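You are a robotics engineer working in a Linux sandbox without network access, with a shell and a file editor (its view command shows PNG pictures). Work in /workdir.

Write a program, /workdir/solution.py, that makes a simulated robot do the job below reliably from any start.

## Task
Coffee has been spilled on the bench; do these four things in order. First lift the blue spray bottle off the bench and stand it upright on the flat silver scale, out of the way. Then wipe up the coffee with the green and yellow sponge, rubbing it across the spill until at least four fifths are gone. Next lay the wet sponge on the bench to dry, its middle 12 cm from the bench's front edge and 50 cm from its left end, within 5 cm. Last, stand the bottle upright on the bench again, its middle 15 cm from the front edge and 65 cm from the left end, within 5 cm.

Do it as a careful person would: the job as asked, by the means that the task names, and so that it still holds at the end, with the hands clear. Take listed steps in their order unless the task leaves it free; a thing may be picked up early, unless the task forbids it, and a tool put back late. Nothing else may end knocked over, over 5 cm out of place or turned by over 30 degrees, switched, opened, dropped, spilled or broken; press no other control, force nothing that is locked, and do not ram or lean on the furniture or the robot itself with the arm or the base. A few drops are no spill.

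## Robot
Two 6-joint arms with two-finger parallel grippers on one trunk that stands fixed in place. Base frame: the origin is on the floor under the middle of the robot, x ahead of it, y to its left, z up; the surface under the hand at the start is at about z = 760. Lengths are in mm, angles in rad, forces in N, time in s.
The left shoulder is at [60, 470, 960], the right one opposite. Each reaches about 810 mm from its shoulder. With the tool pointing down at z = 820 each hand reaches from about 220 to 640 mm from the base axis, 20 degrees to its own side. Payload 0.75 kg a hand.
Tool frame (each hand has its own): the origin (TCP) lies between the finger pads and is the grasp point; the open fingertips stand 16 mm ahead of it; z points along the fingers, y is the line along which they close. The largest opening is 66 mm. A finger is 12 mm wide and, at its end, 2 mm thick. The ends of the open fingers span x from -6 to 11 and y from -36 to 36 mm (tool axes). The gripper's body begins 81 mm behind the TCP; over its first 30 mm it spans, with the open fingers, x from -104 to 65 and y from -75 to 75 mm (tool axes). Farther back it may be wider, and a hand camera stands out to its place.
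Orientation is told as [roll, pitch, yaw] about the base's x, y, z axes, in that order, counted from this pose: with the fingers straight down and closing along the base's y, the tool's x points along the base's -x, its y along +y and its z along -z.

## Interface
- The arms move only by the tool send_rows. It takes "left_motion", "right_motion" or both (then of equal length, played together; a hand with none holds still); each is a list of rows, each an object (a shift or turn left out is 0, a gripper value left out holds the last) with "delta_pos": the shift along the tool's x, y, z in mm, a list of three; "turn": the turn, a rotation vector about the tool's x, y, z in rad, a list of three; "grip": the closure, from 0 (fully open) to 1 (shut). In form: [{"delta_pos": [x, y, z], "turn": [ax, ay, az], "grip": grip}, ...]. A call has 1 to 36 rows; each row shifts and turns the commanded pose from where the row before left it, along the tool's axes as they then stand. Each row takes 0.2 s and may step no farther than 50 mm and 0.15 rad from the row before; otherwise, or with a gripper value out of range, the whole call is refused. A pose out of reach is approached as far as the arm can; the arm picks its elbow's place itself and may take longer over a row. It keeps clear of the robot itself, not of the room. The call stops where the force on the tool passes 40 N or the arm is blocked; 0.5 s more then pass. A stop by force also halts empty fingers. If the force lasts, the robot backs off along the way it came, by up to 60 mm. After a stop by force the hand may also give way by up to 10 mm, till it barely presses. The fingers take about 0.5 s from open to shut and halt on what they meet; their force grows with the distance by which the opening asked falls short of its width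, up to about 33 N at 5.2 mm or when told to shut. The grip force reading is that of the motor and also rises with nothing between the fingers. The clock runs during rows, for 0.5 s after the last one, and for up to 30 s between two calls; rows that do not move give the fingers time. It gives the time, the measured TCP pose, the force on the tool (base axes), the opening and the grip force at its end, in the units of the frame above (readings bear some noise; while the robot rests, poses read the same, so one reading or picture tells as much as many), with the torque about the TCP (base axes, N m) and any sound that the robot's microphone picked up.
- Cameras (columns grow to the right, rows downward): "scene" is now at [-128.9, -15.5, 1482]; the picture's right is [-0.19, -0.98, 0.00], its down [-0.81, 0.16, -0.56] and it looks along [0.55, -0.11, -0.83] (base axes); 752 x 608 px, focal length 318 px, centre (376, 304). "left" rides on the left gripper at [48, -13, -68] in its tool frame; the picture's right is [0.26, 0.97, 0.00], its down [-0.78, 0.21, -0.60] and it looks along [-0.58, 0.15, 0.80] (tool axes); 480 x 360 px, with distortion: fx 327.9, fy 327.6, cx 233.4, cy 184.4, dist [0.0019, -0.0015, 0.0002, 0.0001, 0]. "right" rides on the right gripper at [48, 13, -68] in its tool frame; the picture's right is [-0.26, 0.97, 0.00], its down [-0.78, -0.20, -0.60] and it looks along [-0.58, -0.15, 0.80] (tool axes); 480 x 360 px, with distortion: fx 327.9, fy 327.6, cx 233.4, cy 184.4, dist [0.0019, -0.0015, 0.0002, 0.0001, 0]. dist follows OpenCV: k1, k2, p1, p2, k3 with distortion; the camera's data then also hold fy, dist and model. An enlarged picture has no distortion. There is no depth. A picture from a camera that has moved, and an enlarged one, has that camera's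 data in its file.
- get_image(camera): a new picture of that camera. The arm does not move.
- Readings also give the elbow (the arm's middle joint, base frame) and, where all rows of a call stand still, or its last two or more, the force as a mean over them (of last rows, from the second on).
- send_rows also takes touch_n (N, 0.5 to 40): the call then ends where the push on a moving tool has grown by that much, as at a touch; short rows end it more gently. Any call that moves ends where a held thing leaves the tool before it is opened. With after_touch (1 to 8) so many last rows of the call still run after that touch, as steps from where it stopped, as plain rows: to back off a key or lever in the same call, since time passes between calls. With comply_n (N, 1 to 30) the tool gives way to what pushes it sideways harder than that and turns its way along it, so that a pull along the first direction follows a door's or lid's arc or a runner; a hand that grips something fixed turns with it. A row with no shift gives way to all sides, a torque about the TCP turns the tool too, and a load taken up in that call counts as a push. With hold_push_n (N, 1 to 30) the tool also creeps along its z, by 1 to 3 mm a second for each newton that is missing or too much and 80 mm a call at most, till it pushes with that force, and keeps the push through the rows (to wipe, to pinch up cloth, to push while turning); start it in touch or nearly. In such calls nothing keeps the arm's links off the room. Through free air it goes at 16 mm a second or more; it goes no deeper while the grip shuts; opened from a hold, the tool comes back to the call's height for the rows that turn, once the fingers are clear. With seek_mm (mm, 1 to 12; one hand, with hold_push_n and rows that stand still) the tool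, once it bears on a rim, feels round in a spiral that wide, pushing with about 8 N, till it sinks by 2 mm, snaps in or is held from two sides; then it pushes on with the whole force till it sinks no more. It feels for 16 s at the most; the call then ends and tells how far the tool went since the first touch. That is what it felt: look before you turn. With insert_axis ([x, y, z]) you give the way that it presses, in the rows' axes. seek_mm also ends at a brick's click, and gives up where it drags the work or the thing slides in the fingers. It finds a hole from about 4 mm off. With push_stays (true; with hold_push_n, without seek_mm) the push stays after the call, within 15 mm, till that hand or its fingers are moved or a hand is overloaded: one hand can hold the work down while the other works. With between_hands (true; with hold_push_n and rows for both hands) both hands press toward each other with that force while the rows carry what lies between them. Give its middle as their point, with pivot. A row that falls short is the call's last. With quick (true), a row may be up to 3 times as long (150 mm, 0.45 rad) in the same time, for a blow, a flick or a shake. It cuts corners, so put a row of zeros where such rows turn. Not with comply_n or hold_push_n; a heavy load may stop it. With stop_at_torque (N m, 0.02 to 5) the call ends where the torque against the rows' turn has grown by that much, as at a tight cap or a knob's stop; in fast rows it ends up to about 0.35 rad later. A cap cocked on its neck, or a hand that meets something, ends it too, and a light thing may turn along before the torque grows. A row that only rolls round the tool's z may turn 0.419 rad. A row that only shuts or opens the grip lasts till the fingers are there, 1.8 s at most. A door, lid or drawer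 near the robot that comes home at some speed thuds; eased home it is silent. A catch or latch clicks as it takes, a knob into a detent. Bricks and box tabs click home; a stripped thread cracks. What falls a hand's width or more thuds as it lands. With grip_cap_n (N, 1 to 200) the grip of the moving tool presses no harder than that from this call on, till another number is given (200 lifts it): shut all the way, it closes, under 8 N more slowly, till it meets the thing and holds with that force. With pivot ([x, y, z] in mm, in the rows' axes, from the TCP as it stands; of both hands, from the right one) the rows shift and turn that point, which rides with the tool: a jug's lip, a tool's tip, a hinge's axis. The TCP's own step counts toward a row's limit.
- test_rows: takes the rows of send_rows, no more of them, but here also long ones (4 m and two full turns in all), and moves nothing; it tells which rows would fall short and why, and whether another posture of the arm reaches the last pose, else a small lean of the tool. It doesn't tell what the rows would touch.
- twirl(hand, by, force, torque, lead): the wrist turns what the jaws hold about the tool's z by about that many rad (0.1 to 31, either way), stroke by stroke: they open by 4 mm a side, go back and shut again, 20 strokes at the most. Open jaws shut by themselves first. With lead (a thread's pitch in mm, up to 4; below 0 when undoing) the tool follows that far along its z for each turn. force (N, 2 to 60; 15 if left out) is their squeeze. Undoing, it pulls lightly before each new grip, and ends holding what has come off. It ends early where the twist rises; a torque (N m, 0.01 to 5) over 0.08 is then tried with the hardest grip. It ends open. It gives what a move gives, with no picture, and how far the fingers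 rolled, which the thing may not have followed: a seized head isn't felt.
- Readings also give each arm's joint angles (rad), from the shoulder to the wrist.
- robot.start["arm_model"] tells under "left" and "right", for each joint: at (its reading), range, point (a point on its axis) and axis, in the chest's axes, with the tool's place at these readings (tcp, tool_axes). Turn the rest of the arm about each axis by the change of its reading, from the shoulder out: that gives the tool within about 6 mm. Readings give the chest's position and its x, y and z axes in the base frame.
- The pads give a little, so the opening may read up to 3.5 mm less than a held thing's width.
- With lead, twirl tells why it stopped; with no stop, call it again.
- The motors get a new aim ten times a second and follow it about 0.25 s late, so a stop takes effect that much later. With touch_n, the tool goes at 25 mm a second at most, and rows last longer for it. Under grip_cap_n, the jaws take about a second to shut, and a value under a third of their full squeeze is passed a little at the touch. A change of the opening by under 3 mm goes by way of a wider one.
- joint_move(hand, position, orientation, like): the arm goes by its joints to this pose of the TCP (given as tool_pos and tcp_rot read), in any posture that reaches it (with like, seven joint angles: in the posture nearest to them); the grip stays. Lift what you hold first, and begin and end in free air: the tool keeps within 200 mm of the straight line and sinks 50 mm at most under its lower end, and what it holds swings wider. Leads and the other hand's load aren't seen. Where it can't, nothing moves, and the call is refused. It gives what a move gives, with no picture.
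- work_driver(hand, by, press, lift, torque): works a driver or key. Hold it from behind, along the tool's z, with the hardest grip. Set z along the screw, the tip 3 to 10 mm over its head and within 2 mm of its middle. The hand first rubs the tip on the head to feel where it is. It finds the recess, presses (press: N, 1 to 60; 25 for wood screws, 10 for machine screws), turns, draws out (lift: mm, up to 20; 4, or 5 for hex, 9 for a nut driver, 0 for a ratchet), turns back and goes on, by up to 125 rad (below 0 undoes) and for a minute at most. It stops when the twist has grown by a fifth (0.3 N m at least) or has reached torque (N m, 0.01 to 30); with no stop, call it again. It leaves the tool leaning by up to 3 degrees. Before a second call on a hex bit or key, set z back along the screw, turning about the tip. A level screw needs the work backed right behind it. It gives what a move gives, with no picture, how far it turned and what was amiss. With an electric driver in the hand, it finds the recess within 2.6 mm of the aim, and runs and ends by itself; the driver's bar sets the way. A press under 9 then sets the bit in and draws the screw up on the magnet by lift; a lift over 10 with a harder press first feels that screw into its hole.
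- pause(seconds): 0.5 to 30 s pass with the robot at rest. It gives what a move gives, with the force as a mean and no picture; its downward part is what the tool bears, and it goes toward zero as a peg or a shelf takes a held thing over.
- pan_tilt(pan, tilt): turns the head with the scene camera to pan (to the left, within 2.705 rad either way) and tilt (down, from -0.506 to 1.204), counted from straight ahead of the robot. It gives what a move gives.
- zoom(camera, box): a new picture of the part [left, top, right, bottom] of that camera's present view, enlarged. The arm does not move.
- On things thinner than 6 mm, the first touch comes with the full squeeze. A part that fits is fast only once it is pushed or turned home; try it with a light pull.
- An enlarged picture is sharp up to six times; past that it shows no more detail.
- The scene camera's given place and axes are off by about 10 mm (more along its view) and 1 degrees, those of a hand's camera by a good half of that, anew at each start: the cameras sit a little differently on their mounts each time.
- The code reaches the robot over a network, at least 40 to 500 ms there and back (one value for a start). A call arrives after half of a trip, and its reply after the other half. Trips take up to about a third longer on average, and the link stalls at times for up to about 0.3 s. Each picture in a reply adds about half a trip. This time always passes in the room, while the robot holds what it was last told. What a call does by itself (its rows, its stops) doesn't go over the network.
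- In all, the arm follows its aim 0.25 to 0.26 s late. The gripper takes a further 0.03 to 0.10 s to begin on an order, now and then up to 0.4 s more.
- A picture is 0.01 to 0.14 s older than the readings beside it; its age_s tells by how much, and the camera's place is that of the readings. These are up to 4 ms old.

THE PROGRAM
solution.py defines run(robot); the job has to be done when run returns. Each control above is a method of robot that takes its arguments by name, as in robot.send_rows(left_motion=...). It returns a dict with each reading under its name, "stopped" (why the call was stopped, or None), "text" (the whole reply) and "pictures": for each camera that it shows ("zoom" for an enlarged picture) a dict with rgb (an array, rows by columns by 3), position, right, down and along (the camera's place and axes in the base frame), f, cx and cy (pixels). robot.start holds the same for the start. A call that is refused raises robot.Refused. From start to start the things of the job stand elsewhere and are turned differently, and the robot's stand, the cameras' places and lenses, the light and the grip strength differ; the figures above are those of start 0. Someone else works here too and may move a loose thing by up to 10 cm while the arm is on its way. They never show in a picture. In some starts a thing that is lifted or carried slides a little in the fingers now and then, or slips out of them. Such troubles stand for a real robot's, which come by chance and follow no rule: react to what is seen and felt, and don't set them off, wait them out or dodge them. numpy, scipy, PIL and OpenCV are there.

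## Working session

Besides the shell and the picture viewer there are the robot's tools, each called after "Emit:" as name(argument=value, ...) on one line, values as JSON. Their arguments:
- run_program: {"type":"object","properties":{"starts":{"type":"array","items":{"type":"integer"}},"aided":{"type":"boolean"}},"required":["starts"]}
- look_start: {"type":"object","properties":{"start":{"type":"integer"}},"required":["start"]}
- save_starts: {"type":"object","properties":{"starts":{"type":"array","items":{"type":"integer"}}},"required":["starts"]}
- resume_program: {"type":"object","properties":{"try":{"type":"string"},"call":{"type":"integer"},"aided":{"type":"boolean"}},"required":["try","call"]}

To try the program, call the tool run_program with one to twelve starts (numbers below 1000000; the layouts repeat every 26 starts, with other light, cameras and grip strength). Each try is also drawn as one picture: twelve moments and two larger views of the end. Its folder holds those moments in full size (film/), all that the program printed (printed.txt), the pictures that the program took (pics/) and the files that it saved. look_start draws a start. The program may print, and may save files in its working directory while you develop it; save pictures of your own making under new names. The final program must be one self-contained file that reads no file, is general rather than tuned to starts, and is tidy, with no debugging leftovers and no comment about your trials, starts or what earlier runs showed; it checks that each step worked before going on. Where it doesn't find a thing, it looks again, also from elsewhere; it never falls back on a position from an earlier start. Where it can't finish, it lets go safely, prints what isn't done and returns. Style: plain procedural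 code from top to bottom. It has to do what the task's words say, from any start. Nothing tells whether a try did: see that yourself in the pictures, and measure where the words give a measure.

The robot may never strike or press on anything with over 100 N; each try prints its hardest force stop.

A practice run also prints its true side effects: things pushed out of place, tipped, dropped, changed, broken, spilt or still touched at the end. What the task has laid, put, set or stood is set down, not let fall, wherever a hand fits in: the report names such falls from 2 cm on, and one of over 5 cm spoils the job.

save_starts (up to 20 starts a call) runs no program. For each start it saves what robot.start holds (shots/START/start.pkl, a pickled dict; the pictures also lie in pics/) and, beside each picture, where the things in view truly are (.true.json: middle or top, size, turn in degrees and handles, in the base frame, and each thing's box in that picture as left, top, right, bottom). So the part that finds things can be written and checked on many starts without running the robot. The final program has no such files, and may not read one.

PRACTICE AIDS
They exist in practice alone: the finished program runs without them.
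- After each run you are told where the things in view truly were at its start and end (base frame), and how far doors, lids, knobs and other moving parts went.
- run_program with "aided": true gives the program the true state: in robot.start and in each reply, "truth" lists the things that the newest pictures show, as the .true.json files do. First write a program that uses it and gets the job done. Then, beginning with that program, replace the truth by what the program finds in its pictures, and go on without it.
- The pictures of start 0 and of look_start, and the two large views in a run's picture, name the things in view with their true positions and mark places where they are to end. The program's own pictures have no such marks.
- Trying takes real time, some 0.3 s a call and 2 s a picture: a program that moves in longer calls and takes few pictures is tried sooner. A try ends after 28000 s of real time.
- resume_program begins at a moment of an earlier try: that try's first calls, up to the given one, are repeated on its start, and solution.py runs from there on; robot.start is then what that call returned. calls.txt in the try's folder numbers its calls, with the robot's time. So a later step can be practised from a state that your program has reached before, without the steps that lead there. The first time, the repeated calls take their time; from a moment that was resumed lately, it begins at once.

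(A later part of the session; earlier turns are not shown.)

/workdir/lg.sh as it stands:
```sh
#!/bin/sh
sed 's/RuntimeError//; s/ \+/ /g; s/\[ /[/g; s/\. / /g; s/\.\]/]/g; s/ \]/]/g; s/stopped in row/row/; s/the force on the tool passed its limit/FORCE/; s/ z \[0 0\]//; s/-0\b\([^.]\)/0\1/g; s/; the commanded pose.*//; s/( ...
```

Emit:
run_program(starts=[19,10,1,3,13], aided=true)

```text
start 19: the program ran to its end; ended at 181 s after 106 calls; force stops 0; side effects: none; picture: runs/019_start19/film.png
truly, at the start (base frame, mm): glass cleaner bottle middle [477.0, 2.0, 872.0], turned 24.0 degrees; flat digital scale pan top [428.0, -150.0, 778.0], turned -90.0 degrees; bench sponge middle [378.0, 202.0, 776.0]; bench front top [460.0, -300.0, 760.0], turned -90.0 degrees; glass cleaner bottle trigger middle [449.0, -10.0, 940.0], turned to -0.0 degrees (shut 0.0, open 20.0); flat digital scale middle [410.0, -150.0, 769.0], turned -90.0 degrees; flat digital scale tare button middle [324.0, -205.0, 779.0], slid to -0.0 (shut 0.0, open 2.0); undersize washer middle [569.0, -72.0, 765.0], turned -90.0 degrees; black hex nut middle [570.0, -33.0, 767.0], turned -70.0 degrees; blue goods tray middle [590.0, -30.0, 771.0], turned -90.0 degrees; large washer middle [610.0, -70.0, 765.0], turned -90.0 degrees; long hex bolt middle [610.0, 10.0, 769.0], turned 10.0 degrees; pen middle [575.0, 150.0, 765.0], turned -94.0 degrees; clear lot key middle [675.0, 69.0, 804.0], slid to -0.0 (shut 0.0, open 4.0); grey console cable middle [685.0, -85.0, 765.0]; add to lot key middle [675.0, 123.0, 804.0], slid to -0.0 (shut 0.0, open 4.0)
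truly, at the end (base frame, mm): glass cleaner bottle middle [410.0, 47.0, 872.0], turned 60.0 degrees; flat digital scale pan top [428.0, -150.0, 778.0], turned -90.0 degrees; bench sponge middle [393.0, 190.0, 776.0]; bench front top [460.0, -300.0, 760.0], turned -90.0 degrees; blue dust cloth middle [400.0, 539.0, 764.0], its own corners [[284.0, 643.0, 764.0], [295.0, 426.0, 763.0], [513.0, 437.0, 767.0], [503.0, 652.0, 765.0]], 100% lying open; flat digital scale tare button middle [324.0, -205.0, 779.0], slid to -0.0 (shut 0.0, open 2.0); ink pad middle [578.0, 360.0, 767.0], turned -90.0 degrees; old yellow lot card middle [578.0, 570.0, 760.0], its own corners [[544.0, 635.0, 760.0], [537.0, 508.0, 760.0], [613.0, 504.0, 760.0], [619.0, 631.0, 760.0]], 100% lying open
truly, parts that move: glass cleaner bottle trigger turns from 0 (shut) to 20 (open) degrees: -0 at the start, -0 to -0 on the way, -0 at the end; flat digital scale tare button slides from 0 (shut) to 2 (open) mm: -0 at the start, -0 to -0 on the way, -0 at the end; clear lot key slides from 0 (shut) to 4 (open) mm: -0 at the start, -0 to -0 on the way, -0 at the end; add to lot key slides from 0 (shut) to 4 (open) mm: -0 at the start, -0 to -0 on the way, -0 at the end; field knob turns from -35 (shut) to 35 (open) degrees: -35 at the start, -35 to -35 on the way, -35 at the end; measure key slides from 0 (shut) to 4 (open) mm: -0 at the start, -0 to -0 on the way, -0 at the end; top lamp switch turns from -22 (shut) to 22 (open) degrees: 22 at the start, 22 to 22 on the way, 22 at the end; count key slides from 0 (shut) to 4 (open) mm: -0 at the start, -0 to -0 on the way, -0 at the end
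All four steps are done.

start 10: the program ran to its end; ended at 311 s after 176 calls; force stops 0; side effects: none; picture: runs/019_start10/film.png
truly, at the start (base frame, mm): glass cleaner bottle middle [479.0, 15.0, 872.0], turned -6.0 degrees; flat digital scale pan top [428.0, -150.0, 778.0], turned -90.0 degrees; bench sponge middle [493.0, 204.0, 776.0]; bench front top [460.0, -300.0, 760.0], turned -90.0 degrees; glass cleaner bottle trigger middle [448.0, 18.0, 940.0], turned to -0.0 degrees (shut 0.0, open 20.0); flat digital scale middle [410.0, -150.0, 769.0], turned -90.0 degrees; flat digital scale tare button middle [324.0, -205.0, 779.0], slid to -0.0 (shut 0.0, open 2.0); undersize washer middle [569.0, -72.0, 765.0], turned -90.0 degrees; black hex nut middle [570.0, -33.0, 767.0], turned -70.0 degrees; thin hex bolt middle [566.0, 8.0, 768.0], turned -12.0 degrees; blue goods tray middle [590.0, -30.0, 771.0], turned -90.0 degrees; large washer middle [610.0, -70.0, 765.0], turned -90.0 degrees; long hex bolt middle [610.0, 10.0, 769.0], turned 10.0 degrees; pen middle [575.0, 150.0, 765.0], turned -94.0 degrees; clear lot key middle [675.0, 69.0, 804.0], slid to -0.0 (shut 0.0, open 4.0); grey console cable middle [685.0, -84.0, 765.0]
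truly, at the end (base frame, mm): glass cleaner bottle middle [427.0, 81.0, 872.0], turned -107.0 degrees; flat digital scale pan top [428.0, -150.0, 778.0], turned -90.0 degrees; bench sponge middle [381.0, 237.0, 776.0]; bench front top [460.0, -300.0, 760.0], turned -90.0 degrees; blue dust cloth middle [400.0, 539.0, 764.0], its own corners [[284.0, 643.0, 764.0], [295.0, 426.0, 763.0], [513.0, 437.0, 767.0], [503.0, 652.0, 765.0]], 100% lying open; glass cleaner bottle trigger middle [436.0, 110.0, 940.0], turned to -0.0 degrees (shut 0.0, open 20.0); flat digital scale tare button middle [324.0, -205.0, 779.0], slid to -0.0 (shut 0.0, open 2.0); ink pad middle [578.0, 360.0, 767.0], turned -90.0 degrees; old yellow lot card middle [578.0, 570.0, 760.0], its own corners [[543.0, 635.0, 760.0], [537.0, 509.0, 760.0], [613.0, 505.0, 760.0], [619.0, 631.0, 760.0]], 100% lying open
truly, parts that move: glass cleaner bottle trigger turns from 0 (shut) to 20 (open) degrees: -0 at the start, -0 to -0 on the way, -0 at the end; flat digital scale tare button slides from 0 (shut) to 2 (open) mm: -0 at the start, -0 to -0 on the way, -0 at the end; clear lot key slides from 0 (shut) to 4 (open) mm: -0 at the start, -0 to -0 on the way, -0 at the end; add to lot key slides from 0 (shut) to 4 (open) mm: -0 at the start, -0 to -0 on the way, -0 at the end; measure key slides from 0 (shut) to 4 (open) mm: -0 at the start, -0 to -0 on the way, -0 at the end; field knob turns from -35 (shut) to 35 (open) degrees: -35 at the start, -35 to -35 on the way, -35 at the end; top lamp switch turns from -22 (shut) to 22 (open) degrees: 22 at the start, 22 to 22 on the way, 22 at the end; count key slides from 0 (shut) to 4 (open) mm: -0 at the start, -0 to -0 on the way, -0 at the end
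Starting afresh, as the left arm fell short of its aim
While letting go: the left arm fell short of its aim
Starting afresh, as the left arm fell short of its aim
While letting go: the left arm fell short of its aim
All four steps are done.

start 1: the program ran to its end; ended at 228 s after 212 calls; force stops 0; side effects: none; picture: runs/019_start1/film.png
truly, at the start (base frame, mm): glass cleaner bottle middle [422.0, -81.0, 872.0], turned -65.0 degrees; flat digital scale pan top [378.0, -300.0, 778.0], turned -90.0 degrees; bench sponge middle [394.0, 132.0, 776.0]; bench front top [410.0, -450.0, 760.0], turned -90.0 degrees; glass cleaner bottle trigger middle [409.0, -54.0, 940.0], turned to -0.0 degrees (shut 0.0, open 20.0); flat digital scale middle [360.0, -300.0, 769.0], turned -90.0 degrees; flat digital scale tare button middle [274.0, -355.0, 779.0], slid to -0.0 (shut 0.0, open 2.0); pen middle [525.0, 0.0, 765.0], turned -94.0 degrees; ink pad middle [528.0, 210.0, 767.0], turned -90.0 degrees; count key middle [625.0, 81.0, 804.0], slid to -0.0 (shut 0.0, open 4.0); undersize washer middle [519.0, -222.0, 765.0], turned -90.0 degrees; black hex nut middle [520.0, -183.0, 767.0], turned -70.0 degrees; measure key middle [625.0, 27.0, 804.0], slid to -0.0 (shut 0.0, open 4.0); blue goods tray middle [540.0, -180.0, 771.0], turned -90.0 degrees; add to lot key middle [625.0, -27.0, 804.0], slid to -0.0 (shut 0.0, open 4.0); ink pad lid middle [602.0, 210.0, 765.0], turned to 182.0 degrees (shut 0.0, open 182.0)
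truly, at the end (base frame, mm): glass cleaner bottle middle [371.0, -281.0, 890.0], turned -73.0 degrees; flat digital scale pan top [378.0, -300.0, 778.0], turned -90.0 degrees; bench sponge middle [320.0, -109.0, 792.0]; bench front top [410.0, -450.0, 760.0], turned -90.0 degrees; glass cleaner bottle trigger middle [362.0, -252.0, 958.0], turned to -0.0 degrees (shut 0.0, open 20.0); blue dust cloth middle [350.0, 389.0, 764.0], its own corners [[234.0, 493.0, 764.0], [245.0, 276.0, 763.0], [463.0, 287.0, 767.0], [453.0, 502.0, 765.0]], 100% lying open; flat digital scale tare button middle [274.0, -355.0, 779.0], slid to -0.0 (shut 0.0, open 2.0); flat digital scale middle [360.0, -300.0, 769.0], turned -90.0 degrees; old yellow lot card middle [528.0, 420.0, 760.0], its own corners [[493.0, 485.0, 760.0], [487.0, 358.0, 760.0], [563.0, 354.0, 760.0], [569.0, 481.0, 760.0]], 100% lying open; red reject tray middle [594.0, -512.0, 774.0], turned -90.0 degrees; green pass tray middle [594.0, -435.0, 774.0], turned -90.0 degrees; white lot card middle [620.0, 380.0, 760.0], turned -86.0 degrees; ink pad middle [528.0, 210.0, 767.0], turned -90.0 degrees
truly, parts that move: glass cleaner bottle trigger turns from 0 (shut) to 20 (open) degrees: -0 at the start, -0 to -0 on the way, -0 at the end; flat digital scale tare button slides from 0 (shut) to 2 (open) mm: -0 at the start, -0 to -0 on the way, -0 at the end; count key slides from 0 (shut) to 4 (open) mm: -0 at the start, -0 to -0 on the way, -0 at the end; measure key slides from 0 (shut) to 4 (open) mm: -0 at the start, -0 to -0 on the way, -0 at the end; add to lot key slides from 0 (shut) to 4 (open) mm: -0 at the start, -0 to -0 on the way, -0 at the end; ink pad lid turns from 0 (shut) to 182 (open) degrees: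 182 at the start, 182 to 182 on the way, 182 at the end; clear lot key slides from 0 (shut) to 4 (open) mm: -0 at the start, -0 to -0 on the way, -0 at the end; field knob turns from -35 (shut) to 35 (open) degrees: -35 at the start, -35 to -35 on the way, -35 at the end
Starting afresh, as the sponge is not properly in the fingers
Starting afresh, as the sponge was not found
Starting afresh, as the sponge was not found
Starting afresh, as the sponge was not found
Starting afresh, as the sponge was not found
Starting afresh, as the sponge was not found
Starting afresh, as the sponge was not found
Starting afresh, as the sponge was not found
Not done: wipe up the coffee; lay the sponge in its place; stand the bottle in its place

start 3: the program ran to its end; ended at 173 s after 105 calls; force stops 0; side effects: none; picture: runs/019_start3/film.png
truly, at the start (base frame, mm): glass cleaner bottle middle [403.0, 18.0, 872.0], turned -83.0 degrees; flat digital scale pan top [378.0, -200.0, 778.0], turned -90.0 degrees; bench sponge middle [374.0, 219.0, 776.0]; bench front top [410.0, -350.0, 760.0], turned -90.0 degrees; glass cleaner bottle trigger middle [399.0, 49.0, 940.0], turned to -0.0 degrees (shut 0.0, open 20.0); flat digital scale middle [360.0, -200.0, 769.0], turned -90.0 degrees; flat digital scale tare button middle [274.0, -255.0, 779.0], slid to -0.0 (shut 0.0, open 2.0); thin hex bolt middle [516.0, -42.0, 768.0], turned -12.0 degrees; black hex nut middle [520.0, -83.0, 767.0], turned -70.0 degrees; undersize washer middle [519.0, -122.0, 765.0], turned -90.0 degrees; pen middle [525.0, 100.0, 765.0], turned -94.0 degrees; blue goods tray middle [540.0, -80.0, 771.0], turned -90.0 degrees; long hex bolt middle [560.0, -40.0,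 769.0], turned 10.0 degrees; large washer middle [560.0, -120.0, 765.0], turned -90.0 degrees; ink pad middle [528.0, 310.0, 767.0], turned -90.0 degrees; measure key middle [625.0, 127.0, 804.0], slid to -0.0 (shut 0.0, open 4.0)
truly, at the end (base frame, mm): glass cleaner bottle middle [377.0, 26.0, 872.0], turned -121.0 degrees; flat digital scale pan top [378.0, -200.0, 778.0], turned -90.0 degrees; bench sponge middle [342.0, 157.0, 776.0]; bench front top [410.0, -350.0, 760.0], turned -90.0 degrees; blue dust cloth middle [350.0, 489.0, 764.0], its own corners [[234.0, 593.0, 764.0], [245.0, 376.0, 763.0], [463.0, 387.0, 767.0], [453.0, 602.0, 765.0]], 100% lying open; flat digital scale tare button middle [274.0, -255.0, 779.0], slid to -0.0 (shut 0.0, open 2.0); old yellow lot card middle [528.0, 520.0, 760.0], its own corners [[493.0, 585.0, 760.0], [487.0, 458.0, 760.0], [563.0, 454.0, 760.0], [569.0, 581.0, 760.0]], 100% lying open; ink pad middle [528.0, 310.0, 767.0], turned -90.0 degrees; red reject tray middle [594.0, -412.0, 774.0], turned -90.0 degrees; flat digital scale middle [360.0, -200.0, 769.0], turned -90.0 degrees; glass cleaner bottle trigger middle [393.0, 52.0, 940.0], turned to -0.0 degrees (shut 0.0, open 20.0); green pass tray middle [594.0, -335.0, 774.0], turned -90.0 degrees; white lot card middle [620.0, 480.0, 760.0], turned -86.0 degrees
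truly, parts that move: glass cleaner bottle trigger turns from 0 (shut) to 20 (open) degrees: -0 at the start, -0 to -0 on the way, -0 at the end; flat digital scale tare button slides from 0 (shut) to 2 (open) mm: -0 at the start, -0 to -0 on the way, -0 at the end; measure key slides from 0 (shut) to 4 (open) mm: -0 at the start, -0 to -0 on the way, -0 at the end; ink pad lid turns from 0 (shut) to 182 (open) degrees: 182 at the start, 182 to 182 on the way, 182 at the end; clear lot key slides from 0 (shut) to 4 (open) mm: -0 at the start, -0 to -0 on the way, -0 at the end; add to lot key slides from 0 (shut) to 4 (open) mm: -0 at the start, -0 to -0 on the way, -0 at the end; count key slides from 0 (shut) to 4 (open) mm: -0 at the start, -0 to -0 on the way, -0 at the end; main switch turns from -22 (shut) to 22 (open) degrees: 22 at the start, 22 to 22 on the way, 22 at the end
All four steps are done.

start 13: the program ran to its end; ended at 209 s after 135 calls; force stops 0; side effects: none; picture: runs/019_start13/film.png
truly, at the start (base frame, mm): glass cleaner bottle middle [434.0, 36.0, 872.0], turned -68.0 degrees; flat digital scale pan top [378.0, -150.0, 778.0], turned -90.0 degrees; bench sponge middle [363.0, 206.0, 776.0]; bench front top [410.0, -300.0, 760.0], turned -90.0 degrees; glass cleaner bottle trigger middle [422.0, 64.0, 940.0], turned to -0.0 degrees (shut 0.0, open 20.0); flat digital scale middle [360.0, -150.0, 769.0], turned -90.0 degrees; flat digital scale tare button middle [274.0, -205.0, 779.0], slid to -0.0 (shut 0.0, open 2.0); undersize washer middle [519.0, -72.0, 765.0], turned -90.0 degrees; black hex nut middle [520.0, -33.0, 767.0], turned -70.0 degrees; thin hex bolt middle [516.0, 8.0, 768.0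], turned -12.0 degrees; blue goods tray middle [540.0, -30.0, 771.0], turned -90.0 degrees; large washer middle [560.0, -70.0, 765.0], turned -90.0 degrees; pen middle [525.0, 150.0, 765.0], turned -94.0 degrees; long hex bolt middle [560.0, 10.0, 769.0], turned 10.0 degrees; ink pad middle [528.0, 360.0, 767.0], turned -90.0 degrees; count key middle [625.0, 231.0, 804.0], slid to -0.0 (shut 0.0, open 4.0)
truly, at the end (base frame, mm): glass cleaner bottle middle [372.0, 70.0, 872.0], turned -103.0 degrees; flat digital scale pan top [378.0, -150.0, 778.0], turned -90.0 degrees; bench sponge middle [319.0, 203.0, 776.0]; bench front top [410.0, -300.0, 760.0], turned -90.0 degrees; blue dust cloth middle [350.0, 539.0, 764.0], its own corners [[234.0, 643.0, 764.0], [245.0, 426.0, 763.0], [463.0, 437.0, 767.0], [453.0, 652.0, 765.0]], 100% lying open; glass cleaner bottle trigger middle [379.0, 100.0, 940.0], turned to -0.0 degrees (shut 0.0, open 20.0); ink pad middle [528.0, 360.0, 767.0], turned -90.0 degrees; old yellow lot card middle [528.0, 570.0, 760.0], its own corners [[493.0, 635.0, 760.0], [487.0, 509.0, 760.0], [563.0, 505.0, 760.0], [569.0, 631.0, 760.0]], 100% lying open; flat digital scale tare button middle [274.0, -205.0, 779.0], slid to -0.0 (shut 0.0, open 2.0); red reject tray middle [594.0, -362.0, 774.0], turned -90.0 degrees; ink pad lid middle [602.0, 360.0, 765.0], turned to 182.0 degrees (shut 0.0, open 182.0)
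truly, parts that move: glass cleaner bottle trigger turns from 0 (shut) to 20 (open) degrees: -0 at the start, -0 to -0 on the way, -0 at the end; flat digital scale tare button slides from 0 (shut) to 2 (open) mm: -0 at the start, -0 to -0 on the way, -0 at the end; count key slides from 0 (shut) to 4 (open) mm: -0 at the start, -0 to -0 on the way, -0 at the end; clear lot key slides from 0 (shut) to 4 (open) mm: -0 at the start, -0 to -0 on the way, -0 at the end; ink pad lid turns from 0 (shut) to 182 (open) degrees: 182 at the start, 182 to 182 on the way, 182 at the end; add to lot key slides from 0 (shut) to 4 (open) mm: -0 at the start, -0 to -0 on the way, -0 at the end; measure key slides from 0 (shut) to 4 (open) mm: -0 at the start, -0 to -0 on the way, -0 at the end; top lamp switch turns from -22 (shut) to 22 (open) degrees: 22 at the start, 22 to 22 on the way, 22 at the end
All four steps are done.
```

```bash
cd /workdir && ./lg.sh 019_start1 | sed -n '/find_sponge/,/let_go/p' | cut -c1-150; echo; ./lg.sh 019_start10 | grep -B4 -A1 "RAISED" | cut -c1-150;  ./lg.sh 019_start10 | grep -E "sight|find_b|find_sp" | cut -c1-140
```

```text
[63.3 c42] find_sponge -> ([402.8 121.9 760], <yaw 51.7>) fit7 q [100 64] err [8.8 -10.1 0]
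[63.3 c42] plan_grip -> (1.08, left, 3.14, 0.70, -1.31) 
[75.0 c43] move l at [440.3 237.5 1047.9] err [1.2 -1.3 -2.1] rot 0.6 w 537 F [-21 6 -8] op 66.0
[79.5 c44] move l at [455 225.9 850.6] err [-1.2 -2.5 -3.1] rot 0.9 w 501 F [-8 4 4] op 66.0
[79.5 c45] measure -> ([384 132.5 761], <yaw 47.8 z [-0.7 1.3]>) d [-18.8 10.6 1] in tool [-52.2 4.2 119.8] fit8 q [90 75] err [-10 0.5 1]
[83.6 c46] move l at [398.4 130.8 826.2] err [0.4 -0.9 -6] rot 0.5 w 529 F [-21 11 3] op 66.0
[83.6 c47] measure -> ([393.7 129.7 764.4], <yaw 46.7 z [-0.9 1.3]>) d [9.7 -2.8 3.4] in tool [16 5.1 25.1] fit9 q [99 0] err [-0.3 -2.3 4.4]
[89.2 c51] move l at [407.8 130 831.1] err [0.2 1.4 -0.5] rot 0.1 w 538 F [3 -2 -7] op 66.0
[92.7 c53] move l at [409.2 127.7 811.4] err [1.6 -0.9 0.8] rot 0.7 w 538 F [-2 1 5] op 66.0
[95.6 c55] move l at [400.7 137.1 809.8] err [0.7 1.3 -0.5] rot 0.2 w 529 F [-4 2 -8] op 66.0
[97.1 c56] move l at [399.2 137.1 809.5] err [1 -0.4 1] rot 0.4 w 518 F [20 -13 -8] op 66.0
[98.6 c57] move l at [395.4 140.2 807.2] err [-1.1 1 1.1] rot 0.5 w 501 F [20 -12 -8] op 66.0
[99.8 c58] move l at [393.5 140.3 805.6] err [-1.2 -0.6 2] rot 0.4 w 489 F [18 -11 -7] op 66.0
[104.4 c62] move l at [392.9 143.5 802.6] err [0 1 2] rot 0.3 w 477 F [-15 9 4] op 66.0
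[104.4 c63] measure -> ([386.4 140.1 765.4], <yaw 46.6 z [-1.7 1.5]>) d [-0.8 4.3 1.3] in tool [-2 -2.6 8.4] fit10 q [89 87] err [0.4 2.1 3.4]
[106.9 c64] move l at [391.5 144.8 791.2] err [-0.6 -2 1.3] rot 0.4 w 475 F [0 -1 7] op 66.0
[109.3 c65] set_grip -> 50.30 [391.1 145.7 789.2] 4.3
[111.1 c66] move l at [390 147.5 806.6] err [-1.1 1.8 -6.6] rot 0.5 w 475 F [9 -6 -8] op 41.4
[115.0 c67] move l at [337.3 -89.9 816.6] err [3.6 3.2 3.4] rot 0.9 w 497 F [-8 16 6] op 32.2
[115.0 c67] PRINT Starting afresh, as the sponge is not properly in the fingers
[116.0 c68] move l at [337.4 -90.2 816.8] err [0.1 -0.3 0.2] rot 0.1 w 497 F [-8 14 5] op 32.2
[117.1 c69] move l at [337.7 -91.2 811.9] err [0.3 -1 0.1] rot 0.3 w 497 F [-5 8 6] op 32.3
[118.2 c70] move l at [339.9 -90.8 808.3] err [2.5 -0.6 1.4] rot 1.0 w 497 F [2 -3 6] op 32.3
[119.2 c71] move l at [338.5 -91.4 805.7] err [1.1 -1.2 2.4] rot 0.3 w 498 F [-10 16 7] op 32.3
[120.3 c72] move l at [338 -92.2 803.3] err [0.6 -2 2.6] rot 0.5 w 498 F [-3 5 6] op 32.3
[121.3 c73] move l at [338.6 -91.1 800.3] err [1.2 -0.9 2] rot 0.4 w 497 F [-2 6 7] op 32.3
[122.4 c74] move l at [338.4 -91.1 797.5] err [1 -0.9 2.2] rot 0.3 w 497 F [3 -2 9] op 32.3
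[123.5 c75] move l at [338.4 -90.7 794.6] err [1 -0.5 2.1] rot 0.5 w 497 F [1 5 9] op 32.3
[124.5 c76] move l at [338.7 -91.5 792] err [1.3 -1.3 2.4] rot 0.2 w 498 F [-9 14 11] op 32.4
[125.6 c77] move l at [338.8 -92.5 791.1] err [1.4 -2.3 4.1] rot 0.6 w 498 F [4 -3 12] op 32.4
[126.7 c78] move l at [338.4 -92.1 789.3] err [1 -1.9 3.2] rot 1.0 w 497 F [6 -6 12] op 32.4
[126.7 c78] lower_till_borne 
[127.9 c79] set_grip -> 65.80 [332.4 -90 779] 0.1
[129.8 c80] move l at [321.6 -50.5 820.8] err [0.1 4.1 -13.7] rot 1.8 w 460 F [9 -15 -10] op 66.0
[132.9 c81] move l at [322.9 -48.2 1046.1] err [1.3 2.3 -3.9] rot 0.5 w 520 F [0 1 -9] op 66.0
[138.6 c82] move l at [306.6 451.9 1071.8] err [-3.4 1.9 1.8] rot 1.9 w 397 F [-11 -1 -9] op 66.0
[138.6 c82] let_go 
[147.2 c100] find_sponge RAISED ('the sponge was not found') fit11 q [54 7] 
[147.2 c100] PRINT Starting afresh, as the sponge was not found
[147.2 c100] let_go 
[160.3 c118] find_sponge RAISED ('the sponge was not found') fit12 q [54 7] 
[160.3 c118] PRINT Starting afresh, as the sponge was not found
[160.3 c118] let_go 
[173.6 c136] find_sponge RAISED ('the sponge was not found') fit13 q [54 6] 
[173.6 c136] PRINT Starting afresh, as the sponge was not found
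[173.6 c136] let_go 
[186.1 c155] find_sponge RAISED ('the sponge was not found') fit14 q [54 7] 
[186.1 c155] PRINT Starting afresh, as the sponge was not found
[186.1 c155] let_go 
[198.9 c174] find_sponge RAISED ('the sponge was not found') fit15 q [54 6] 
[198.9 c174] PRINT Starting afresh, as the sponge was not found
[198.9 c174] let_go 
[212.4 c193] find_sponge RAISED ('the sponge was not found') fit16 q [55 7] 
[212.4 c193] PRINT Starting afresh, as the sponge was not found
[212.4 c193] let_go 
[225.7 c212] find_sponge RAISED ('the sponge was not found') fit17 q [54 6] 
[225.7 c212] PRINT Starting afresh, as the sponge was not found
[225.7 c212] let_go 

[41.4 c20] sight_bottle -> ([495.9 32.8 760], <yaw 175.4 z [0 0]>) d [-10.4 -0.6 0] fit3 q [0 98] err [8.4 16.4 -0.5] tilt 1
[43.1 c21] move l at [502.7 32.2 970.6] err [-1.2 -0.1 -12.3] rot 1.1 w 508 F [2 -2 -9] op 23.9
[46.6 c23] move l at [503.6 32.8 1013.4] err [-0.3 0.5 0.5] rot 0.5 w 517 F [12 -18 -8] op 23.7
[46.6 c24] sight_bottle -> ([499.1 32.9 804.4], <yaw 175.9 z [-0.8 0.1]>) d [3.5 -0.4 1.9] fit4 q [0 95] err [8.7 14.5 0.7] tilt 2
[50.4 c25] move RAISED ('the left arm fell short of its aim') 
[50.4 c25] PRINT Starting afresh, as the left arm fell short of its aim
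--
[67.5 c38] lower_till_borne 
[68.9 c39] set_grip -> 66.00 [501.3 36.1 961.1] 0.1
[70.9 c40] move l at [456.5 80.8 997.3] err [-0.9 -0.7 -2.2] rot 0.4 w 388 F [9 -12 -5] op 66.0
[72.4 c41] move l at [455.4 81.7 1046.7] err [-1.1 0.9 -3.3] rot 0.7 w 405 F [4 1 -7] op 66.0
[73.7 c42] move RAISED ('the left arm fell short of its aim') 
[73.7 c42] PRINT While letting go: the left arm fell short of its aim
--
[73.7 c43] find_scale -> ([412.5 -137.5 778], <yaw 0.0>) 
[73.7 c45] find_bottle -> ([508.3 33.2 760], <yaw 131.9>) fit5 q [81 79] err [8.6 12.5 0.5]
[73.7 c45] plan_grip -> (6.16, left, 3.14, 1.33, -1.31) 
[73.7 c45] plan_grip -> (0.91, left, 3.14, 0.83, -1.57) 
[77.1 c46] move RAISED ('the left arm fell short of its aim') 
[77.1 c46] PRINT Starting afresh, as the left arm fell short of its aim
[78.3 c47] set_grip -> 66.00 [451.3 89 1044.8] 0.1
[80.1 c48] move RAISED ('the left arm fell short of its aim') 
[80.1 c48] PRINT While letting go: the left arm fell short of its aim
[15.6 c9] find_bottle -> ([494.9 27.1 760], <yaw 175.4>) fit0 q [88 83] err [7.4 12.8 0.5]
[41.4 c20] sight_bottle -> ([495.9 32.8 760], <yaw 175.4 z [0 0]>) d [-10.4 -0.6 0] fit3 q [0 98] err [8.4 16.4 -0.5] tilt 1
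[46.6 c24] sight_bottle -> ([499.1 32.9 804.4], <yaw 175.9 z [-0.8 0.1]>) d [3.5 -0.4 1.9] fit4 q [0 95] err [8.7 14.5 0.7] tilt 2
[73.7 c45] find_bottle -> ([508.3 33.2 760], <yaw 131.9>) fit5 q [81 79] err [8.6 12.5 0.5]
[80.1 c51] find_bottle -> ([508.1 33.4 760], <yaw 132.1>) fit6 q [84 79] err [8.4 12.7 0.5]
[97.7 c59] sight_bottle -> ([507.2 35.6 760], <yaw 133.2 z [0 0]>) d [10 7.8 0] fit9 q [93 82] err [6.4 13.8 -0.5]
[103.1 c63] sight_bottle -> ([510.6 37.1 802.6], <yaw 133.6 z [-0.6 -0.4]>) d [2.7 0.8 1] fit10 q [94 82] err [7.7 14.3 1.1] tilt 1
[106.9 c65] sight_bottle -> ([451.9 19.7 810.7], <yaw 89.7 z [-1.7 -1.6]>) d [6.7 7.3 -4.5] fit11 q [96 77] err [6 15.2 3.4] tilt 2
[125.4 c76] find_bottle -> ([451 7.8 760], <yaw 87.4>) fit12 q [89 77] err [6.4 12.3 0.5]
[149.1 c87] sight_bottle -> ([456.3 7.8 760], <yaw 82.7 z [0 0]>) d [-7.5 5.4 0] fit15 q [83 78] err [7.4 12.3 -0.5] tilt 2
[153.2 c90] sight_bottle -> ([467.6 8.3 796.8], <yaw 83.9 z [-2.6 -0.5]>) d [10.8 0.6 -0.4] fit16 q [85 79] err [10.5 13.8 0.5] tilt 2
[157.0 c92] sight_bottle -> ([447.7 -136.2 806.8], <yaw 90.5 z [-3.9 -2.5]>) d [14.8 2 -2.4] fit17 q [90 75] err [16.6 12.3 -0.3] tilt 2
[178.4 c106] find_bottle -> ([421.3 -139.2 778], <yaw 92.2>) fit18 q [92 75] err [4 8.3 0.5]
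[178.4 c108] find_spill -> <3927 mean [365.5 60.6 760]> 
[178.4 c111] find_sponge -> ([500.4 222.2 760], <yaw 37.0>) fit19 q [100 71] err [7.4 18.2 0]
[256.9 c147] find_sponge -> ([385.2 255.3 760], <yaw -29.9>) fit23 q [100 77] err [4.2 18.3 0]
[256.9 c149] find_bottle -> ([421.4 -139.2 778], <yaw 92.2>) fit24 q [92 75] err [4.1 8.3 0.5]
[278.4 c157] sight_bottle -> ([427.7 -138.2 778], <yaw 88.0 z [0 0]>) d [-17.1 -3.5 0] fit27 q [89 76] err [7 8.3 -0.5] tilt 2
[282.9 c161] sight_bottle -> ([439.8 -128.4 799.5], <yaw 89.3 z [-2.8 -3]>) d [11.1 9.5 -1.1] fit28 q [88 77] err [9.9 15.1 0.5] tilt 3
[287.9 c163] sight_bottle -> ([443.7 103.8 814.1], <yaw 76.6 z [-5.3 -2.9]>) d [20 17.3 4.9] fit29 q [80 79] err [13.6 19.1 2.2] tilt 7
[310.2 c176] find_bottle -> ([430.1 87.5 760], <yaw 69.8>) fit30 q [87 81] err [6.1 14.5 0.5]
```

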